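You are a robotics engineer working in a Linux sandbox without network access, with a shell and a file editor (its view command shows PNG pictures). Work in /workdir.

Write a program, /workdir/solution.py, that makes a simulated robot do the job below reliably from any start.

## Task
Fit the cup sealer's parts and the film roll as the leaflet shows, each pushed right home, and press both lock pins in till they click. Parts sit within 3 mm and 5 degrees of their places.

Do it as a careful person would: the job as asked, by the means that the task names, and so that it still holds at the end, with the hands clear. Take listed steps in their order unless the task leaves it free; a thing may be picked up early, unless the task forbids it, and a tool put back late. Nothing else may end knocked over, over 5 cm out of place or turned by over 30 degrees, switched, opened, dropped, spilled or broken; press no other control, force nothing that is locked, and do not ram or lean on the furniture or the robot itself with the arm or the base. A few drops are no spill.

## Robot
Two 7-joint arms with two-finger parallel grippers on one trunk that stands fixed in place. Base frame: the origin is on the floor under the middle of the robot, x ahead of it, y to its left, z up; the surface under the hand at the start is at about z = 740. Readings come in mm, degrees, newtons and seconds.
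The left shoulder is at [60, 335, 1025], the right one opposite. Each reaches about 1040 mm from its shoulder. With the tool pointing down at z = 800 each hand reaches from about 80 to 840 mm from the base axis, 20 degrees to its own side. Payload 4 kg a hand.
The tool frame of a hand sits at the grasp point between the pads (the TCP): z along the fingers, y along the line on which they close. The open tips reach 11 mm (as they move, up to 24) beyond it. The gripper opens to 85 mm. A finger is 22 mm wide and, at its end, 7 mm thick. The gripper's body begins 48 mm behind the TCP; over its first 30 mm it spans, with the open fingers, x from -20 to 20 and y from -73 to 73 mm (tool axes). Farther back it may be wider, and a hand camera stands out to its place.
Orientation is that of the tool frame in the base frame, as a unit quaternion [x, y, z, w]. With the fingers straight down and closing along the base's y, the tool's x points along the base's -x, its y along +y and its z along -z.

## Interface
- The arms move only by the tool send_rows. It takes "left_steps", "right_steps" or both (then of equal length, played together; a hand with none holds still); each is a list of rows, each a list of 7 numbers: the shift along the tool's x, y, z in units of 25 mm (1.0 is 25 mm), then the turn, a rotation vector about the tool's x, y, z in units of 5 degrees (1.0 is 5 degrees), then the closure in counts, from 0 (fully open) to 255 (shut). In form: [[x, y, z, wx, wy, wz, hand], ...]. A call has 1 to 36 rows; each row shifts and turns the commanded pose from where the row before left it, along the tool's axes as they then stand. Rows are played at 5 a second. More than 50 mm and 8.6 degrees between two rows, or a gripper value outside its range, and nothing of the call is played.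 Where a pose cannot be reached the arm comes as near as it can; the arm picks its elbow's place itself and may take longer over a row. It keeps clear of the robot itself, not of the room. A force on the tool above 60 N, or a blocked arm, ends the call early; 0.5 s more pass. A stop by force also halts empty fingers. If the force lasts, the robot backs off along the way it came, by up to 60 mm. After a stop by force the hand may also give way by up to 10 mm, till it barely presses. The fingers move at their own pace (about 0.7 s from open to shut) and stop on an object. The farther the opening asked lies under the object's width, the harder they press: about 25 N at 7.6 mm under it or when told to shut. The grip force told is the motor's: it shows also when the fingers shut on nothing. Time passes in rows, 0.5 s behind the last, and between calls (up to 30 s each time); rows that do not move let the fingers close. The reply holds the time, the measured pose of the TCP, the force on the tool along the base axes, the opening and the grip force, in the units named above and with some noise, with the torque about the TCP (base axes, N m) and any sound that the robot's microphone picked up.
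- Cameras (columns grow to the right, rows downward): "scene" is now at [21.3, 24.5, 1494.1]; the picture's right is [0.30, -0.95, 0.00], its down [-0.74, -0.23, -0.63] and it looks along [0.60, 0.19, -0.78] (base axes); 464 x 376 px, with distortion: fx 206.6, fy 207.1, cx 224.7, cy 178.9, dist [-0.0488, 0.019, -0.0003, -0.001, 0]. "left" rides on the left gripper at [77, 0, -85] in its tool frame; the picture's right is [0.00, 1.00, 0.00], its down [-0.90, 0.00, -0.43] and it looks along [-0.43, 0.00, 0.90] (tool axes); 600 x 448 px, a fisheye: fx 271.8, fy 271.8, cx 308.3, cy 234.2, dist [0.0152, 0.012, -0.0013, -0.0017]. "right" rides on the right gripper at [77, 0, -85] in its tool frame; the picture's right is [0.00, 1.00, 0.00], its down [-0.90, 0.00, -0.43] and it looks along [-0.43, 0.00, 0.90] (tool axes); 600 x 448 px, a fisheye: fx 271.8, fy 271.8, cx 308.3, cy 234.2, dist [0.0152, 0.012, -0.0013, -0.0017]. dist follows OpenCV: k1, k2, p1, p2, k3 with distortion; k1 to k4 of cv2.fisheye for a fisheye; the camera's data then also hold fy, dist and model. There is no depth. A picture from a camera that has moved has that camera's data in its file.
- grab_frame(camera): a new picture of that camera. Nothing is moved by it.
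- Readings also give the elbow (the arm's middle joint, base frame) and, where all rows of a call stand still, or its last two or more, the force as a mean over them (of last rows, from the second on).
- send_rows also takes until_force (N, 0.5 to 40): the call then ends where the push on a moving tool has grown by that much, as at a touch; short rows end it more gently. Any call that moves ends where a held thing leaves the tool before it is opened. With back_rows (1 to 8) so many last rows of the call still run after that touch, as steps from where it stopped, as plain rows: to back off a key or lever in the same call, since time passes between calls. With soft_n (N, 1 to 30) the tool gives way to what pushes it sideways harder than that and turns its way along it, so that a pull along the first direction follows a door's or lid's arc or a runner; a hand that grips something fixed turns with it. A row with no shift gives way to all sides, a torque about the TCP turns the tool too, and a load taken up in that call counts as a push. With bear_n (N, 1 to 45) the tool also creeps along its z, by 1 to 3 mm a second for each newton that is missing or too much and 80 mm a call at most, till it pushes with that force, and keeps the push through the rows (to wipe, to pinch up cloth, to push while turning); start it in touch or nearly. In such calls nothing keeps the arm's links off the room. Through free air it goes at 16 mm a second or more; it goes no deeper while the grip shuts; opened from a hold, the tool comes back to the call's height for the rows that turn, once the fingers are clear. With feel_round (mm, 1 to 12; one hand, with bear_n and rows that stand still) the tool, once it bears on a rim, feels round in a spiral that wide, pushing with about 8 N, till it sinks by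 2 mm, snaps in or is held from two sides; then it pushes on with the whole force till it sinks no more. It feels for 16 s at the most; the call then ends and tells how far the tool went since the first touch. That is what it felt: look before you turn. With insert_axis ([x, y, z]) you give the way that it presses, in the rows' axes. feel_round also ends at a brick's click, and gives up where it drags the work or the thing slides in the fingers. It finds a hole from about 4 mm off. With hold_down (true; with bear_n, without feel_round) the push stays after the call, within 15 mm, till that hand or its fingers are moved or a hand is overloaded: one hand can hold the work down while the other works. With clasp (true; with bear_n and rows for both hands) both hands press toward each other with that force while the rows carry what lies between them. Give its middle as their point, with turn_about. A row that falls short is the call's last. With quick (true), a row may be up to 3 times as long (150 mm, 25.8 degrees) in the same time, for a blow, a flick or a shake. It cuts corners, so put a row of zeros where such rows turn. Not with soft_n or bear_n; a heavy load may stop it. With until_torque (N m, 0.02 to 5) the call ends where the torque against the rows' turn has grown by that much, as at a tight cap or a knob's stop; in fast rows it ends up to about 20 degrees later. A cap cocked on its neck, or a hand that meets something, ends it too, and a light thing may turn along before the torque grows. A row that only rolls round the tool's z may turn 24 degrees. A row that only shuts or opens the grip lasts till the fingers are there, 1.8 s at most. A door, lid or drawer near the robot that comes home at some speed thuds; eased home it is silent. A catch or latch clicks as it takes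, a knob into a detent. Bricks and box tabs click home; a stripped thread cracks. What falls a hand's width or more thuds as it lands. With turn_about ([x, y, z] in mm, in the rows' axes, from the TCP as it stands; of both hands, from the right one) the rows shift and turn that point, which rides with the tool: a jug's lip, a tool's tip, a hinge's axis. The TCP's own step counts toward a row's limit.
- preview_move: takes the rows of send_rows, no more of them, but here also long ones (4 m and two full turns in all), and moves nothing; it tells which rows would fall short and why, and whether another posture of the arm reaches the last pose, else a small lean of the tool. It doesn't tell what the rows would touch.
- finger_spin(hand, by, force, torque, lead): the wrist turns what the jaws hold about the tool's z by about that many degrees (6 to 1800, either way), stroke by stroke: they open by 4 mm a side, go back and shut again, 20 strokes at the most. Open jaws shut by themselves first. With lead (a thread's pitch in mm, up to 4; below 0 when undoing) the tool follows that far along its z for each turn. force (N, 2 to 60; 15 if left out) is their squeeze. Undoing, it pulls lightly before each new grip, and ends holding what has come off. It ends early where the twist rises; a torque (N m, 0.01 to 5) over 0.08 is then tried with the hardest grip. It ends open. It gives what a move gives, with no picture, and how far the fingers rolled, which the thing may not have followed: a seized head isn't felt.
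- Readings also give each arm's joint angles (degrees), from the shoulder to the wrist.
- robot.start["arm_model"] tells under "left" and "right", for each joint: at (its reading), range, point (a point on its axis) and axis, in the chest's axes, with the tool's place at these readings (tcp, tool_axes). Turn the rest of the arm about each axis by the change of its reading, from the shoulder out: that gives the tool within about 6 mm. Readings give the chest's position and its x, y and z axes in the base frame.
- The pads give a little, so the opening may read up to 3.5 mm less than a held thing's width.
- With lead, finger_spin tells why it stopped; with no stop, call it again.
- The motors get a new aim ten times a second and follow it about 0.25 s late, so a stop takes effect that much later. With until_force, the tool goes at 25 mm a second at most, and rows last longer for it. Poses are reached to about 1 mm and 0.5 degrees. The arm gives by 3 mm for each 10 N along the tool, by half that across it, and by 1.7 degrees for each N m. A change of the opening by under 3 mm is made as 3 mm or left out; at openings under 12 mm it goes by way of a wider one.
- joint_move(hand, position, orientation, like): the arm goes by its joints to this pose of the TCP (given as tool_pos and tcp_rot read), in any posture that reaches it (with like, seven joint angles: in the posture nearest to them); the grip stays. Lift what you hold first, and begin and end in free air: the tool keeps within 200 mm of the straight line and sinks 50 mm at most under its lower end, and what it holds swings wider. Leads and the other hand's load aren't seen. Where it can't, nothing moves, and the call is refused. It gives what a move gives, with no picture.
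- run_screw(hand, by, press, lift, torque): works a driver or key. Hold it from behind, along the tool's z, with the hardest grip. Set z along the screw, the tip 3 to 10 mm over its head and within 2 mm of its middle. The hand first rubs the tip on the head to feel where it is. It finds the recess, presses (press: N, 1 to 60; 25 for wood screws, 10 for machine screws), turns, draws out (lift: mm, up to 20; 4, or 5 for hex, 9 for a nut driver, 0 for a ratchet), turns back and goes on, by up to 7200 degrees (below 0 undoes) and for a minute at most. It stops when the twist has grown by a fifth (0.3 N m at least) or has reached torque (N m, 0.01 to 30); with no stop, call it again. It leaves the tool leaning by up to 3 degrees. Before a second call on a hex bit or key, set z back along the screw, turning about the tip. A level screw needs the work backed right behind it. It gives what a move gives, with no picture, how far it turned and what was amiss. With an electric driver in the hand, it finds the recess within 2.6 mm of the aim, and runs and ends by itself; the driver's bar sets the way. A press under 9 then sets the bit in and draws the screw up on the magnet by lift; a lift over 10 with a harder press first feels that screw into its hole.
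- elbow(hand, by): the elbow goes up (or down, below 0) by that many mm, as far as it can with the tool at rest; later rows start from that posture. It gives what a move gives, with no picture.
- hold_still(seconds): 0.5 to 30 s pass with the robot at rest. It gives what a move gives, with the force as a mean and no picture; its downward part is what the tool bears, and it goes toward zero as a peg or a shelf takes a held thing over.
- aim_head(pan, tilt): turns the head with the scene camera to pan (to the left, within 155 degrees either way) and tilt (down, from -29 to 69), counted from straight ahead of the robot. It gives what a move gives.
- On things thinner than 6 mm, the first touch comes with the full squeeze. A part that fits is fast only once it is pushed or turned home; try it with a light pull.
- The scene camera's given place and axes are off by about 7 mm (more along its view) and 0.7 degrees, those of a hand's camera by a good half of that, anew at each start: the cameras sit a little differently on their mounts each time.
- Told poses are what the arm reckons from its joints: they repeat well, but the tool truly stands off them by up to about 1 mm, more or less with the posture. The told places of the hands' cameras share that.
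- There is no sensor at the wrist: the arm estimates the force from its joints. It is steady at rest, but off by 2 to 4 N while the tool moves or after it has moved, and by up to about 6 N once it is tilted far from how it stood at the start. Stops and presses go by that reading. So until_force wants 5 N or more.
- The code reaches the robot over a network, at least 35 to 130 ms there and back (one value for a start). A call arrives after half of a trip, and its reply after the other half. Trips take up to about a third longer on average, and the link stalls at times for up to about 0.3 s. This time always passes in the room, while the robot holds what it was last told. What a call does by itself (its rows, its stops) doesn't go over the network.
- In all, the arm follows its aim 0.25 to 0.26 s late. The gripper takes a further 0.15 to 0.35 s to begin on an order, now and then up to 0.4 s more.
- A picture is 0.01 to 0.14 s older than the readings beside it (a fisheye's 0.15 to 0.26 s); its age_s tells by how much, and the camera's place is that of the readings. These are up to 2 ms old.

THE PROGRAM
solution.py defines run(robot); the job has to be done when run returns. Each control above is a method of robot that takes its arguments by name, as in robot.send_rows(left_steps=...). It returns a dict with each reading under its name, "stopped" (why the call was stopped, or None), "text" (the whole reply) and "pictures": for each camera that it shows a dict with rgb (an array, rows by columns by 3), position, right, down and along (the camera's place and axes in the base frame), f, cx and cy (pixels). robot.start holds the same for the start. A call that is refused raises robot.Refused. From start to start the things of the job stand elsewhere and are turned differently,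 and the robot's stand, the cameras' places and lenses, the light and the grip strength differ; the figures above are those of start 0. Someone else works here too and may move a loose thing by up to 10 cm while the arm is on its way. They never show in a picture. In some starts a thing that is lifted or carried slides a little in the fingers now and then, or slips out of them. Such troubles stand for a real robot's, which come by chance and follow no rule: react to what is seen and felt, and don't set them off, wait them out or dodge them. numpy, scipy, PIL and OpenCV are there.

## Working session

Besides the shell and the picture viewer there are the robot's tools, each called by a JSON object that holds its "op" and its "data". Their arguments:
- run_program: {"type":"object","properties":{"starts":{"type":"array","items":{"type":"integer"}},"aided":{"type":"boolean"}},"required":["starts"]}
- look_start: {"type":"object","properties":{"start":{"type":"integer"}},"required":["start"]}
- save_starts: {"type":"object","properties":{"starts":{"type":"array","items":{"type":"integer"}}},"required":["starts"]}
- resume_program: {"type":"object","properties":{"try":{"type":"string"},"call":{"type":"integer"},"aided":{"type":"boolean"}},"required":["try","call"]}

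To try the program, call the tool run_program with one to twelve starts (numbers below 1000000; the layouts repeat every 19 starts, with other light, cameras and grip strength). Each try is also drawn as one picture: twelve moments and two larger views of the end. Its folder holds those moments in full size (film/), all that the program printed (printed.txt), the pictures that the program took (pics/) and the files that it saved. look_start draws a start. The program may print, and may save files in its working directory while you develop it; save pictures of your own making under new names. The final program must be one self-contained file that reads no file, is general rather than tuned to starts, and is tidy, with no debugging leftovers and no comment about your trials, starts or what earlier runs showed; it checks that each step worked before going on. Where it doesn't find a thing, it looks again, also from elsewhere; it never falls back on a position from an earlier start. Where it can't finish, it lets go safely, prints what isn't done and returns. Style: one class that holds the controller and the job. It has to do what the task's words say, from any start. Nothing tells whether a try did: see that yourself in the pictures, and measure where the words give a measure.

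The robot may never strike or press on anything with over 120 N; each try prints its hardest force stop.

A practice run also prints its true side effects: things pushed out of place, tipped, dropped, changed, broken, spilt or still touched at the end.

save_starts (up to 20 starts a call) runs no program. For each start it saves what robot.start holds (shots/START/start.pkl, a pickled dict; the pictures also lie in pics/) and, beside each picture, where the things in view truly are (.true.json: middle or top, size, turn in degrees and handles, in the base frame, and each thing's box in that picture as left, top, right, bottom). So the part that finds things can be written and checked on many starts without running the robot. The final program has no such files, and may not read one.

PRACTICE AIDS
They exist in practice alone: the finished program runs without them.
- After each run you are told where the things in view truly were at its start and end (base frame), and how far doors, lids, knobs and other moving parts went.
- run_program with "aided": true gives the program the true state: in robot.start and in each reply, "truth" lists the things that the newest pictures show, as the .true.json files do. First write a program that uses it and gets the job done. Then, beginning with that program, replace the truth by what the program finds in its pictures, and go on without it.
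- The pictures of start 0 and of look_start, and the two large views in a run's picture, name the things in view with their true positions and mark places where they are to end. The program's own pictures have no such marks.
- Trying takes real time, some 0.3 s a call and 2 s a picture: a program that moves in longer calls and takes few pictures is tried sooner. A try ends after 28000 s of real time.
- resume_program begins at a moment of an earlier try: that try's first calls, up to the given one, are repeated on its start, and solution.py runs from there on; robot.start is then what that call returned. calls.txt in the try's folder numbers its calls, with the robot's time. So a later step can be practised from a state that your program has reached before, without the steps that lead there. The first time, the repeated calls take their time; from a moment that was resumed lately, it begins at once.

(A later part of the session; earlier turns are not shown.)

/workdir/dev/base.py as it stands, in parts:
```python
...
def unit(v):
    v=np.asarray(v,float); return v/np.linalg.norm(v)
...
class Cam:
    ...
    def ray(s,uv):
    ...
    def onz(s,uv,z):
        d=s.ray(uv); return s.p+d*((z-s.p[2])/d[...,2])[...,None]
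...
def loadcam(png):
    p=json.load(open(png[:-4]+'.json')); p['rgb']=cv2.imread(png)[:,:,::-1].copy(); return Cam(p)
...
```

{"op": "run_program", "data": {"starts": [1]}}

```text
start 1: the program ran to its end; ended at 101 s after 85 calls; force stops 0; side effects: none; picture: runs/004_start1/film.png
truly, at the start (base frame, mm): cup sealer middle [477.0, -2.0, 938.0], turned -94.0 degrees; drip pan middle [348.0, -243.0, 755.0], turned -90.0 degrees; cup ring middle [344.0, -379.0, 757.0], turned -79.0 degrees; guide roller middle [516.0, -220.0, 813.0], turned -90.0 degrees; guide roller middle [516.0, -285.0, 813.0], turned -90.0 degrees; inner reel disc middle [485.0, 384.0, 783.0], turned -89.0 degrees; sealing film roll middle [402.0, 263.0, 811.0], turned -89.0 degrees; outer reel disc middle [297.0, 408.0, 767.0], turned 118.0 degrees; take-up spool middle [641.0, -315.0, 816.0], turned 75.0 degrees; lock pin middle [328.0, 276.0, 768.0], turned 172.0 degrees; lock pin middle [260.0, 257.0, 754.0], turned 97.0 degrees; right sealer tray middle [416.0, -305.0, 758.0], turned -90.0 degrees
truly, at the end (base frame, mm): cup sealer middle [477.0, -2.0, 938.0], turned -94.0 degrees; drip pan middle [348.0, -243.0, 755.0], turned -90.0 degrees; cup ring middle [344.0, -379.0, 757.0], turned -79.0 degrees; guide roller middle [516.0, -220.0, 813.0], turned -90.0 degrees; guide roller middle [516.0, -285.0, 813.0], turned -90.0 degrees; inner reel disc middle [485.0, 384.0, 783.0], turned -89.0 degrees; sealing film roll middle [361.0, 270.0, 811.0], turned -102.0 degrees; outer reel disc middle [336.0, 378.0, 767.0], turned 117.0 degrees; take-up spool middle [641.0, -315.0, 816.0], turned 75.0 degrees; lock pin middle [303.0, 287.0, 763.0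], turned 178.0 degrees; lock pin middle [260.0, 257.0, 754.0], turned 97.0 degrees; right sealer tray middle [416.0, -305.0, 758.0], turned -90.0 degrees; left sealer tray middle [401.0, 328.0, 751.0], turned -89.0 degrees
t [ 353.1 -386.5  849.3] err [12.7  2.4  2.7] 13.1 F [-0.3, -0.4, -1.8] q [-68.8, 100.0, -126.9, 131.5, 72.2, 102.4, 176.0] stopped in row 7 (right hand): the arm was blocked (upper arm on something outside); the commanded pose is now the measured one
right t 61.5 at [ 352.6 -395.5  866.6] err [ 8.6 59.1 38.5] 51.7 F [0.5, 0.6, -0.8] q [-67.8, 98.9, -131.0, 130.4, 70.0, 105.7, 175.1] stopped in row 1 (right hand): the arm was blocked; the commanded pose is now the measured one
right t 63.7 at [ 343.6 -400.5  949.9] err [-0.4 -0.5 -0.1] 0.2 F [0.4, -0.7, -1.4] q [-68.7, 87.4, -138.0, 123.5, 58.7, 105.9, 174.5] 
right t 65.0 at [ 337.6 -343.   904.5] err [  7.6 -82.   62.1] 19.2 F [-0.1, 0.3, -1.6] q [-59.1, 99.7, -140.9, 129.6, 61.9, 107.5, 175.5] stopped in row 4 (right hand): the arm was blocked (upper arm on something outside); the commanded pose is now the measured one
right t 68.9 at [ 400.4 -300.4 1049.8] err [ 0.4 -0.4 -0.2] 0.2 F [0.3, -0.2, -0.1] q [-47.6, 51.0, -112.2, 99.0, 47.2, 101.0, 116.2] 
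right t 70.5 at [ 566.5 -249.1  949.3] err [-0.9  0.9 -1.3] 0.6 F [-0.7, 0.0, -2.2] q [-19.8, 63.7, -82.5, 63.6, 54.2, 104.2, 135.3] 
right t 74.4 at [ 474.3 -268.   902.8] err [12.5  1.7  6.5] 7.1 F [1.7, -0.8, -1.3] q [-55.0, 53.1, -87.1, 145.1, 122.4, 50.9, 82.0] 
right t 77.6 at [ 499.9 -328.9 1050.4] err [-0.1  1.1  0.4] 0.2 F [-1.0, -0.4, -1.6] q [-81.2, 47.8, -112.9, 123.9, 71.7, 45.6, 136.1] 
right t 80.6 at [ 675.8 -300.6  965.4] err [-13.5  -3.2   4.8] 3.6 F [-0.1, -0.8, -0.6] q [-9.2, 71.6, -96.2, 31.8, 84.8, 117.4, 175.4] 
right t 83.8 at [ 653.5 -326.2  945.8] err [35.3 51.5 35.3] 49.7 F [0.1, -2.1, 0.6] q [-26.5, 88.5, -132.5, 68.9, 100.1, 117.4, 175.4] 
right t 87.0 at [ 450.6 -350.7 1151.1] err [ 0.6 -0.7  1.1] 0.3 F [1.0, -0.9, -0.8] q [-53.2, 54.9, -125.1, 80.1, 51.4, 111.0, 164.9] 
right t 90.0 at [ 485.7  -89.5 1070.1] err [ 0.6 -0.5 -0.5] 0.2 F [-0.6, -2.2, -0.1] q [4.1, 51.5, -77.9, 53.2, 45.6, 114.7, 150.0] 
right t 94.0 at [ 442.7 -105.  1092.3] err [-0.7  0.7  0.4] 0.3 F [-0.2, -1.0, -0.7] q [-31.6, 55.6, -117.0, 95.7, 54.9, 83.2, 171.0] 
right t 97.2 at [ 458.4 -208.8 1051.4] err [-0.5  0.7 -0. ] 0.2 F [-2.3, -0.2, -1.8] q [-21.3, 105.5, -173.9, 110.4, 78.3, 117.5, 175.5] 
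right t 100.1 at [ 378.8 -131.1  919.6] err [16.6 -7.4 34.3] 4.6 F [0.0, -1.0, -1.7] q [-38.0, 118.7, -139.2, 141.3, 91.3, 86.1, 164.6] stopped in row 5 (right hand): the arm was blocked (forearm on something outside); the commanded pose is now the measured one
```

```bash
cd /workdir/dev; head -19 ../runs/004_start1/printed.txt | cut -c1-200; cat > mont.py <<'EOF'
import sys,cv2,numpy as np,glob
def mont(fs,out='/tmp/a.png',cols=4,crop=None,scale=1.0,flip=True,gain=1.0):
    ims=[]
    for f in fs:
        im=cv2.imread(f) if isinstance(f,str) else f
        if flip: im=im[::-1,::-1]
        if crop: im=im[crop[1]:crop[3],crop[0]:crop[2]]
        im=cv2.resize(im,None,fx=scale,fy=scale,interpolation=cv2.INTER_CUBIC if scale>1 else cv2.INTER_AREA)
        if gain!=1: im=(255*np.clip(im/255.,0,1)**(1/gain)).astype('u1')
        im=im.copy()
        if isinstance(f,str): cv2.putText(im,f.split('/')[-1][:-4],(3,14),0,0.5,(0,255,255),1)
        ims.append(im)
    while len(ims)%cols: ims.append(ims[0]*0)
    cv2.imwrite(out,np.vstack([np.hstack(ims[i:i+cols]) for i in range(0,len(ims),cols)]))
EOF
python3 -c "
from mont import *
fs=sorted(glob.glob('../runs/004_start1/pics/*left.png'))[1:]
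mont(fs,'/tmp/a.png',4,(110,140,470,420),1.35,gain=1.5)
fs=sorted(glob.glob('../runs/004_start1/pics/*right.png'))[1:]
mont(fs[:12],'/tmp/b.png',4,(110,140,470,420),1.35,gain=1.5)
"
```

```text
left t 3.0 at [ 400.2  329.7 1100.1] err [ 0.2 -0.3  0.1] 0.1 F [-1.4, 0.8, 0.8] q [-38.5, 6.5, -43.0, 91.5, 4.5, 83.8, 175.1] 
left t 5.0 at [535.  383.6 900. ] err [ 0.  -0.4 -0.5] 0.3 F [0.2, -0.4, 1.4] q [-24.0, 44.1, -34.3, 78.0, 22.9, 77.6, 167.9] 
left t 9.0 at [475.3 396.9 893.1] err [0.5 0.8 0.5] 0.5 F [-2.2, -0.5, 0.0] q [-60.4, 98.4, -129.3, 115.5, 82.6, 102.8, 175.2] 
left t 11.3 at [474.7 397.7 891. ] err [ -0.7 -41.   33.5] 40.3 F [-1.7, -1.6, 0.7] q [-52.6, 106.7, -142.6, 115.4, 86.7, 116.9, 175.4] 
left t 13.8 at [435.8 437.3 946.2] err [ 35.8 -42.7 -53.8] 0.7 F [-2.8, -1.2, 1.0] q [-59.9, 98.9, -145.8, 113.1, 75.6, 117.4, 175.1] 
left t 14.6 at [434.4 436.  945. ] err [137.4 -37.8 106. ] 52.7 F [-2.1, -1.0, 1.6] q [-60.0, 99.4, -146.0, 113.2, 75.3, 117.3, 175.4] 
left t 16.6 at [431.4 434.6 944. ] err [134.4  23.7  86.8] 38.5 F [-2.1, -0.9, 1.3] q [-60.1, 99.5, -146.0, 113.6, 74.8, 117.3, 175.5] 
left t 19.7 at [322.8 363.9 840.2] err [ 0.1  0.4 -0.4] 0.7 F [0.6, -0.8, 2.1] q [-43.4, 76.4, -103.4, 130.1, 65.6, 102.2, 150.5] 
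left t 22.5 at [ 331.4  330.9 1050.3] err [1.4 0.9 0.3] 0.6 F [-0.8, 0.6, 0.6] q [-43.6, 53.7, -118.7, 104.7, 43.1, 114.4, 162.9] 
left t 24.3 at [446.4 237.8 940. ] err [-0.1  0.5 -0.6] 0.3 F [-1.1, -1.2, 2.3] q [-25.0, 60.8, -91.3, 92.0, 53.4, 100.1, 142.0] 
left t 26.9 at [331.1 243.6 840. ] err [ 0.5 -0.9  3. ] 0.7 F [4.4, 1.3, 9.0] q [-31.5, 62.5, -91.8, 127.6, 63.2, 77.4, 117.3] 
left t 30.6 at [308.2 248.6 845.9] err [27.  -5.  13.4] 23.2 F [1.7, 1.4, 33.6] q [-51.8, 45.4, -88.4, 145.0, 72.7, 41.6, 142.5] 
left t 34.1 at [ 339.1  267.2 1135.7] err [  9.1  17.2 -14.3] 4.0 F [-0.6, -1.3, 0.7] q [-58.6, 51.0, -134.8, 99.8, 39.0, 99.2, 162.1] 
left t 36.7 at [ 466.1   84.4 1071.7] err [1.  0.4 1.1] 0.1 F [1.0, 0.1, 1.2] q [3.5, 50.1, -78.6, 57.1, 43.6, 113.1, 146.9] 
left t 40.7 at [ 424.8  100.5 1091.1] err [-0.2 -0.9 -0.8] 0.3 F [-1.8, 0.4, 0.4] q [-35.8, 47.9, -114.0, 100.8, 51.7, 75.2, 160.8] 
left t 44.0 at [ 457.6  209.9 1051.1] err [-1.3  0.4 -0.3] 0.2 F [-2.4, -1.9, 0.8] q [-21.6, 105.6, -173.9, 110.8, 78.2, 117.3, 175.5] 
left t 46.8 at [ 331.   299.9 1151. ] err [ 1.  -0.1  1. ] 0.7 F [-1.7, -1.2, -0.2] q [-51.9, 88.5, -167.0, 108.3, 47.4, 101.7, 173.8] 
left t 49.9 at [ 330.9  300.1 1150.3] err [0.9 0.1 0.3] 0.4 F [-0.8, -0.6, 2.5] q [-62.3, 35.3, -120.1, 91.3, 31.0, 105.5, 126.2] 
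right t 52.1 at [ 398.6 -243.1  849.6] err [-0.1 -0.1 -0.9] 0.3 F [-0.7, -0.4, -0.4] q [-23.5, 42.7, -54.9, 108.3, 32.7, 60.8, 133.1] 
```

View /tmp/a.png

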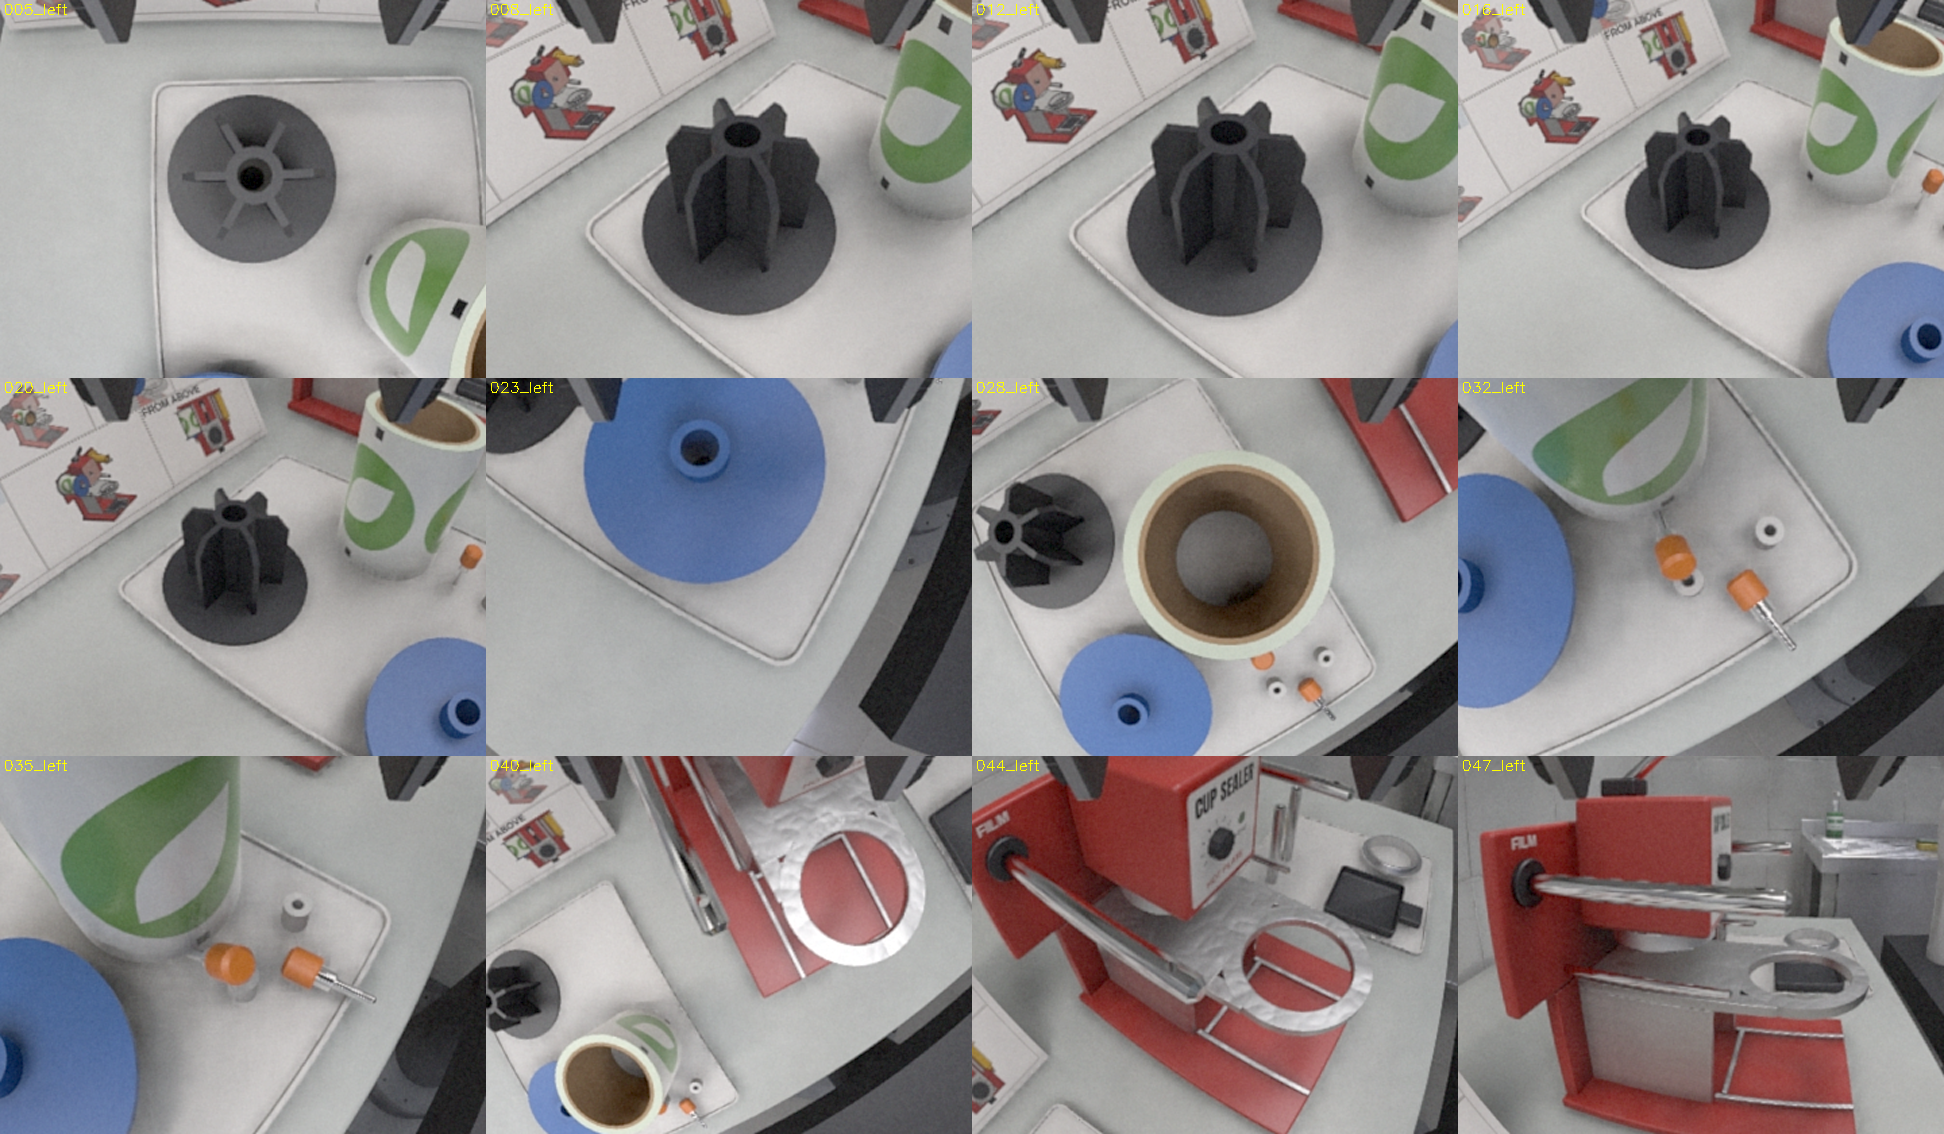

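View /tmp/b.png

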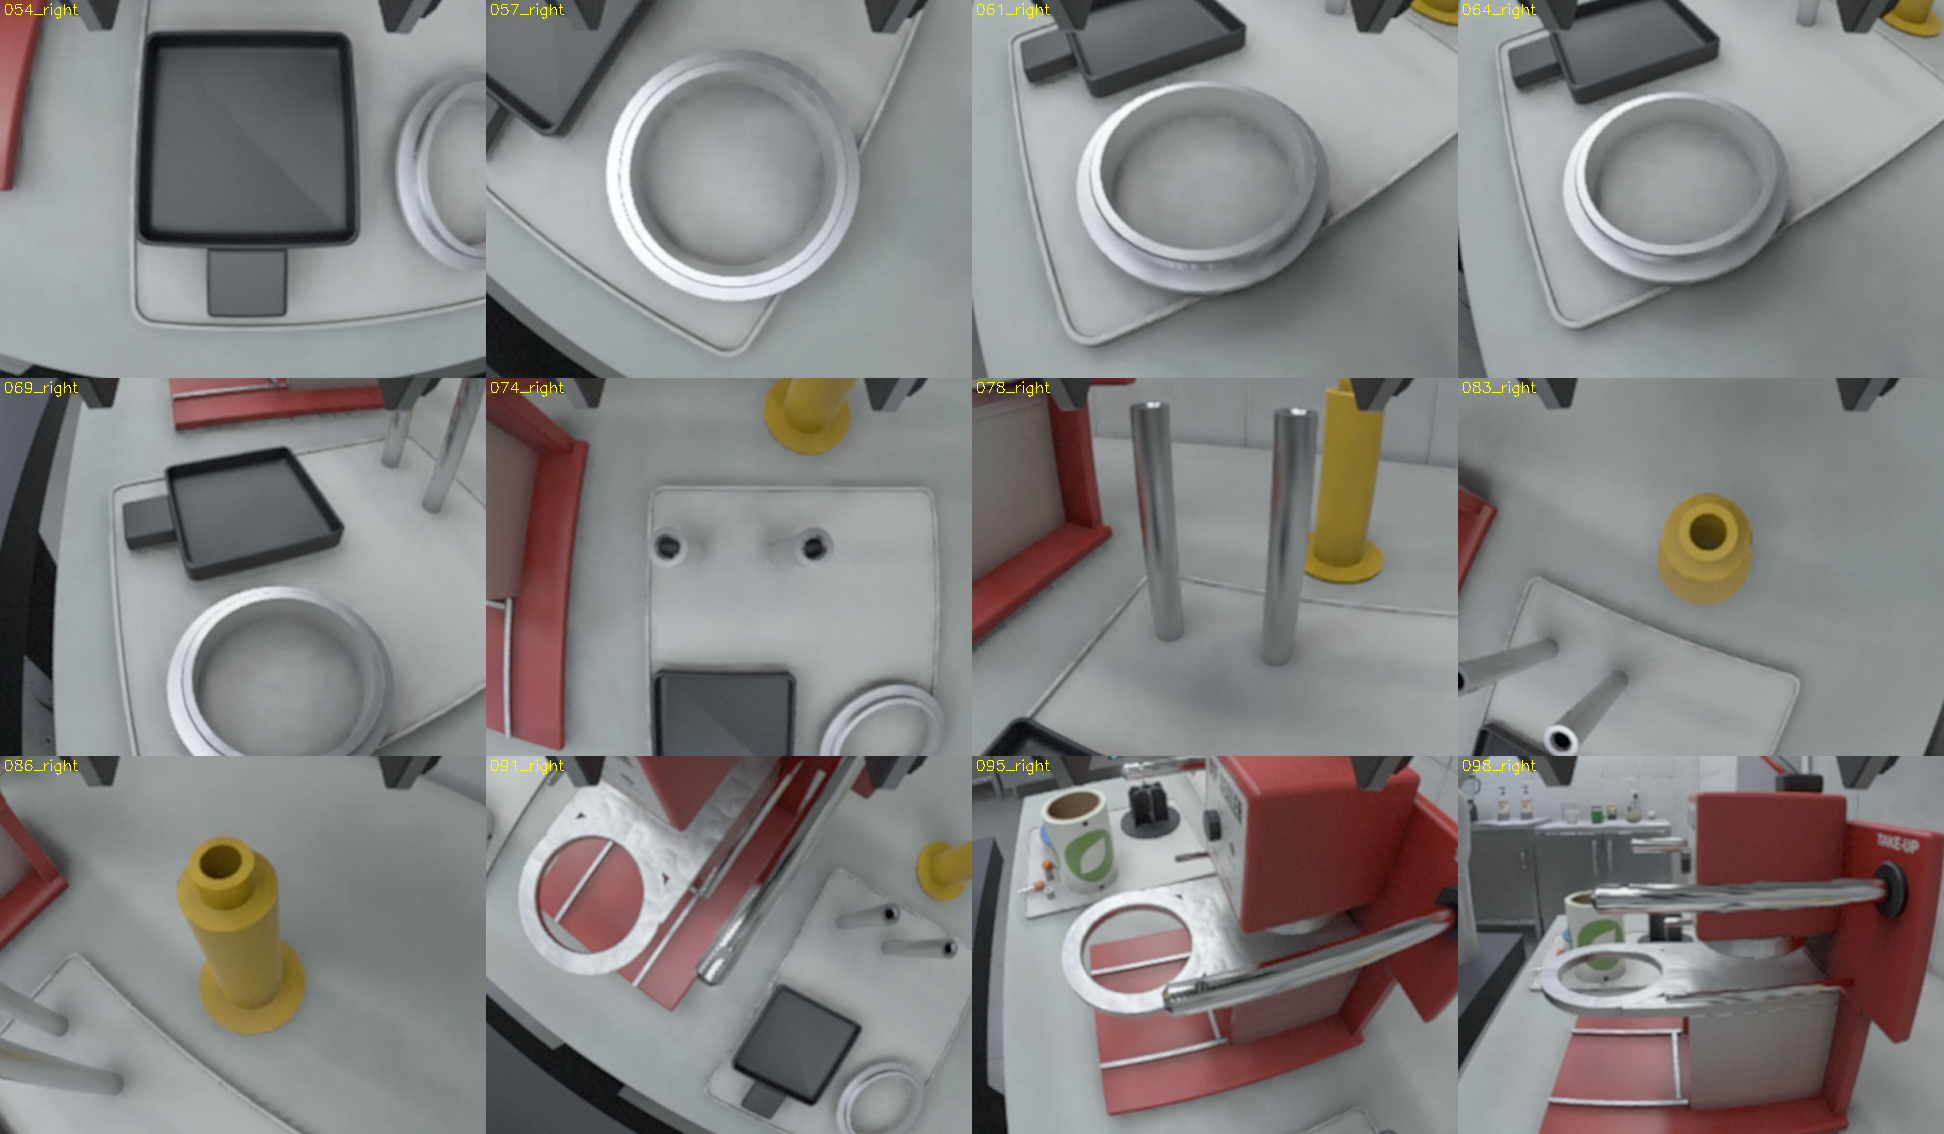

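```bash
cd /workdir/dev; cat > kin0.py <<'EOF'
from base import *
import re
st=pickle.load(open('/workdir/shots/1/start.pkl','rb'))
def rot(ax,t):
    K=np.array([[0,-ax[2],ax[1]],[ax[2],0,-ax[0]],[-ax[1],ax[0],0]])
    return np.eye(3)+np.sin(t)*K+(1-np.cos(t))*K@K
def fk(h,q,st=st):
    m=st['arm_model'][h]; R=np.eye(3); t=np.array(st['chest position'],float); P=[];A=[]
    for i in range(7):
        a=unit(m['axis'][i]); p=np.array(m['point'][i]); P.append(R@p+t); A.append(R@a)
        Ri=rot(a,np.radians(q[i]-m['at'][i])); t=t+R@(p-Ri@p); R=R@Ri
    return R@m['tcp']+t,R@np.array(m['tool_axes']).T,np.array(P),np.array(A)
def jac(h,q):
    p,R,P,A=fk(h,q); return p,R,np.vstack([np.cross(A,p-P).T,A.T*300])
if __name__=='__main__':
    np.set_printoptions(precision=2,suppress=True,linewidth=150)
    for h in ('left','right'):
      for s in (0,1,2):
        p,R,P,A=fk(h,np.zeros(7),pickle.load(open(f'/workdir/shots/{s}/start.pkl','rb')))
        if s==1: print(P,A,R)
        print(p)
    for run in ('003','004'):
      prev={h:np.array(st[h+'_joint angles']) for h in ('left','right')}
      for l in open(f'../runs/{run}_start1/printed.txt'):
        h=l.split()[0]; v=re.findall(r'\[([^\]]*)\]',l); pos=np.array(v[0].split(),float); q=np.array(eval(v[3]))
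        p1,R1,_,_=fk(h,q); qq=prev[h].copy(); p0,R0,_,_=fk(h,qq); rv=Rot.from_matrix(R1@R0.T).as_rotvec()
        for s in np.linspace(0,1,40).tolist()+[1,1]:
            p,R,J=jac(h,qq); e=np.r_[p0+(p1-p0)*s-p,300*Rot.from_matrix(Rot.from_rotvec(rv*s).as_matrix()@R0@R.T).as_rotvec()]
            qq=qq+np.degrees(np.linalg.pinv(J)@e)
        if run=='003': print(h,'fkerr',p1-pos,'q',q,'diff',np.round(q-qq))
        prev[h]=q
EOF
python3 kin0.py
```

```text
[  60.25  328.55 2069.44]
[[  60.2   329.8   896.3 ]
 [  60.16  335.15 1024.7 ]
 [  60.21  341.61 1235.12]
 [  60.2   335.18 1445.42]
 [  60.15  328.83 1653.88]
 [  60.16  328.62 1759.79]
 [  60.11  328.37 1927.19]] [[ 0.  0. -1.]
 [ 0.  1.  0.]
 [-0.  0.  1.]
 [ 0.  1.  0.]
 [-0. -0.  1.]
 [ 0.  1.  0.]
 [-0. -0.  1.]] [[-1. -0. -0.]
 [ 0. -1. -0.]
 [-0. -0.  1.]]
[  60.06  328.34 2069.29]
[  60.07  328.59 2069.46]
[  60.05 -328.64 2069.46]
[[  60.2  -330.2   896.3 ]
 [  60.26 -335.58 1024.7 ]
 [  60.21 -341.96 1235.11]
 [  60.21 -335.63 1445.47]
 [  60.15 -329.2  1653.86]
 [  60.17 -328.99 1759.82]
 [  60.19 -328.84 1927.32]] [[ 0.  0.  1.]
 [-0.  1.  0.]
 [ 0.  0. -1.]
 [-0.  1.  0.]
 [ 0.  0. -1.]
 [-0.  1. -0.]
 [ 0.  0. -1.]] [[-1.  0. -0.]
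 [-0. -1. -0.]
 [-0. -0.  1.]]
[  60.17 -328.86 2069.32]
[  59.96 -328.78 2069.55]
left fkerr [ 0.52 -0.59  0.06] q [ 17.5  24.1   7.9 100.5  18.6  14.2 152.2] diff [-0. -0. -0. -0.  1.  0. -1.]
left fkerr [ 0.26 -0.13 -0.04] q [-11.4  23.9 -14.6 101.9  25.8  13.  157.3] diff [ -4.   1.  -6.  -0.  12.   1. -10.]
left fkerr [ 0.55 -0.58  0.6 ] q [-40.3  30.1 -39.7  99.   39.4  16.9 157.9] diff [ -6.   2.  -9.  -0.  17.   2. -15.]
left fkerr [ 0.35 -0.57 -0.45] q [-59.   41.  -58.8  93.1  50.8  25.7 161.5] diff [ -4.   4.  -8.  -0.  13.   4. -10.]
left fkerr [ 0.69 -0.47  0.55] q [-55.9  39.  -44.9 104.8  58.9   8.9 152.4] diff [-0.  0. -0. -0.  1.  0. -1.]
left fkerr [-0.15 -0.17 -0.39] q [-28.1  28.9 -18.3 111.7  56.6  -2.  138.3] diff [ 0. -0.  0.  0.  2. -0. -2.]
left fkerr [-0.12 -0.26 -0.22] q [  3.5  25.9   6.  114.7  44.4  -4.7 135.4] diff [ 0.  0.  0.  0.  1. -0. -1.]
left fkerr [ 0.04 -0.02 -0.37] q [ 28.9  28.   21.8 113.   35.3  -1.6 130.9] diff [ 0.  0.  0.  0.  1. -0. -1.]
left fkerr [ 0.37  0.1  -0.36] q [  5.3  31.5  -9.1 102.9  24.8  23.7 146.7] diff [ 1. -0.  2.  0. -2. -0.  2.]
left fkerr [-0.07 -0.01 -0.62] q [-14.1  32.  -19.1 104.   26.   23.2 158. ] diff [-2.  0. -2. -0.  3.  1. -3.]
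left fkerr [ 0.23 -0.52 -0.37] q [-37.   36.7 -36.5 101.8  38.5  27.2 159.5] diff [ -6.   3. -10.  -0.  14.   3. -12.]
left fkerr [ 0.23 -0.25 -0.11] q [-54.   45.  -50.4  95.8  46.6  34.8 165. ] diff [-4.  3. -8. -0. 10.  4. -8.]
left fkerr [ 0.26 -0.33 -0.21] q [-53.8  14.  -72.8  90.7  13.2  85.3 160.4] diff [-0.  0. -0. -0.  0.  0. -0.]
left fkerr [ 0.01 -0.61 -0.41] q [-38.2 -11.4 -44.1 103.2  -7.8  84.9 175.5] diff [ 23.   7.  11.   0.   7.  -3. -13.]
left fkerr [-0.03 -0.14 -0.45] q [-19.  -21.  -48.4 125.3   5.1  22.6 152.6] diff [ 13.   7.   3.   0.  28.  -2. -29.]
left fkerr [ 0.03  0.17 -0.52] q [ -60.2  -43.1 -100.6  144.2  -20.1  -21.5  145.2] diff [ -1.   4.  -4.   0. -13.  -1.  13.]
left fkerr [ 0.18 -0.73 -0.02] q [ -67.4  -39.3 -120.6  139.4  -53.2  -22.1  172. ] diff [ -6.   8. -13.   0. -29.  -9.  30.]
left fkerr [0.28 0.06 0.02] q [ -67.8  -32.7 -101.5  113.   -28.1   40.6  163.2] diff [ -2.   9. -11.   0.  15.  -7. -14.]
left fkerr [ 0.33  0.01 -0.3 ] q [ -1.4  -9.6  -6.4 105.1  -1.3  84.3 175.5] diff [ 45.   3.  33.   1.   7.  -1. -12.]
right fkerr [ 0.24  0.36 -0.45] q [-44.5 -12.4 -50.3 102.4  -9.6  85.4 175.5] diff [ 25.  11.   8.   0.  10.  -5. -18.]
right fkerr [0.71 0.27 0.16] q [-21.2 -21.7 -49.3 125.3   0.7  22.3 157.4] diff [ 13.   7.   3.   0.  29.  -3. -29.]
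right fkerr [ 0.54 -0.04 -0.32] q [ -60.2  -43.2 -100.4  144.1  -19.2  -21.4  144. ] diff [-1.  2. -2.  0. -7. -1.  7.]
right fkerr [ 0.36 -0.26  0.16] q [ -60.6  -41.7 -100.3  144.8  -17.9  -22.5  144.4] diff [ 0. -0.  0. -0.  0.  0. -0.]
```

```bash
cd /workdir/dev; cat > tri.py <<'EOF'
from base import *
np.set_printoptions(precision=1,suppress=True,linewidth=150)
D='../runs/003_start1/pics/'
C={k:loadcam(D+v+'.png') for k,v in dict(a='048_left',b='052_left',c='065_right',d='069_right',e='059_left',f='055_left').items()}
def tri(obs):
    A=np.zeros((3,3));b=np.zeros(3)
    for c,uv in obs:
        d=c.ray(np.array(uv,float)); M=np.eye(3)-np.outer(d,d); A+=M; b+=M@c.p
    return np.linalg.solve(A,b)
Rs=Rot.from_euler('z',-94,degrees=True).as_matrix(); o=np.array([477,-2,740.])
def loc(p): return (p-o)@Rs
def T(n,**k): print(n,loc(tri([(C[c],(599-u,447-v)) for c,(u,v) in k.items()])))
T('plate TL',a=(256,212),b=(232,160),f=(210,104))
T('plate BL',a=(260,311),b=(233,275))
T('plate TR',c=(353,210),d=(381,150))
T('plate BR',c=(344,317),d=(381,277),f=(436,206))
T('film collar',a=(281,243),b=(256,190),f=(234,131))
T('film tip',a=(305,347),b=(226,152),c=(53,276),d=(29,175))
T('take collar',c=(323,245),d=(353,187))
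T('take tip',c=(273,358),d=(368,135),b=(565,177))
T('l axle',b=(296,304),c=(121,338),d=(97,277))
T('r axle',b=(500,284),d=(298,308))
T('head TL',a=(354,222),b=(341,101),c=(125,214))
T('head TR',a=(467,216),b=(453,105),c=(235,229))
T('head BL',a=(362,336),b=(346,250),c=(134,321))
T('head BR',a=(449,319),b=(460,249),c=(228,343))
T('knob',a=(409,288),b=(393,177),c=(156,279),d=(170,173))
T('hole back',a=(423,379),b=(452,325),e=(296,175))
for u,v in ((186,362),(409,352),(234,357),(364,352)): print(loc(C['e'].onz(np.array((599.-u,447-v)),748)))
EOF
python3 tri.py; python3 -c "
from mont import *
mont(['../runs/004_start1/pics/'+f+'.png' for f in ('047_left','098_right','101_right','040_left')],'/tmp/a.png',2,(20,30,580,440),1.7,gain=1.4)
"; ls ../runs/004_start1/pics | tail -3
```

```text
plate TL [-145.3  129.4  275.9]
plate BL [-143.7  121.2  140.6]
plate TR [153.2 137.3 282.2]
plate BR [151.8 124.1 144.3]
film collar [-114.8  123.4  238.3]
film tip [-116.1  -60.2  241.8]
take collar [120.2 130.7 239.3]
take tip [120.4 -57.  240.4]
l axle [-79.7 -20.4 157.3]
r axle [ 84.2 -18.5 154.8]
head TL [-53.9  11.  296.7]
head TR [ 63.   12.8 298.9]
head BL [-50.  -10.4 189.1]
head BR [ 55.2   1.9 183.4]
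knob [-11.4  -3.9 239.3]
hole back [  8.2 -44.9 146.9]
[-105.2 -142.4    8. ]
[ 113.1 -143.6    8. ]
[ -57.9 -134.5    8. ]
[  66.9 -136.1    8. ]
098_right.png
102_right.json
102_right.png[ WARN:0@0.223] global loadsave.cpp:275 findDecoder imread_('../runs/004_start1/pics/101_right.png'): can't open/read file: check file path/integrity
Traceback (most recent call last):
  File "<string>", line 3, in <module>
    mont(['../runs/004_start1/pics/'+f+'.png' for f in ('047_left','098_right','101_right','040_left')],'/tmp/a.png',2,(20,30,580,440),1.7,gain=1.4)
    ~~~~^^^^^^^^^^^^^^^^^^^^^^^^^^^^^^^^^^^^^^^^^^^^^^^^^^^^^^^^^^^^^^^^^^^^^^^^^^^^^^^^^^^^^^^^^^^^^^^^^^^^^^^^^^^^^^^^^^^^^^^^^^^^^^^^^^^^^^^^^^^^
  File "/workdir/dev/mont.py", line 6, in mont
    if flip: im=im[::-1,::-1]
                ~~^^^^^^^^^^^
TypeError: 'NoneType' object is not subscriptable
```

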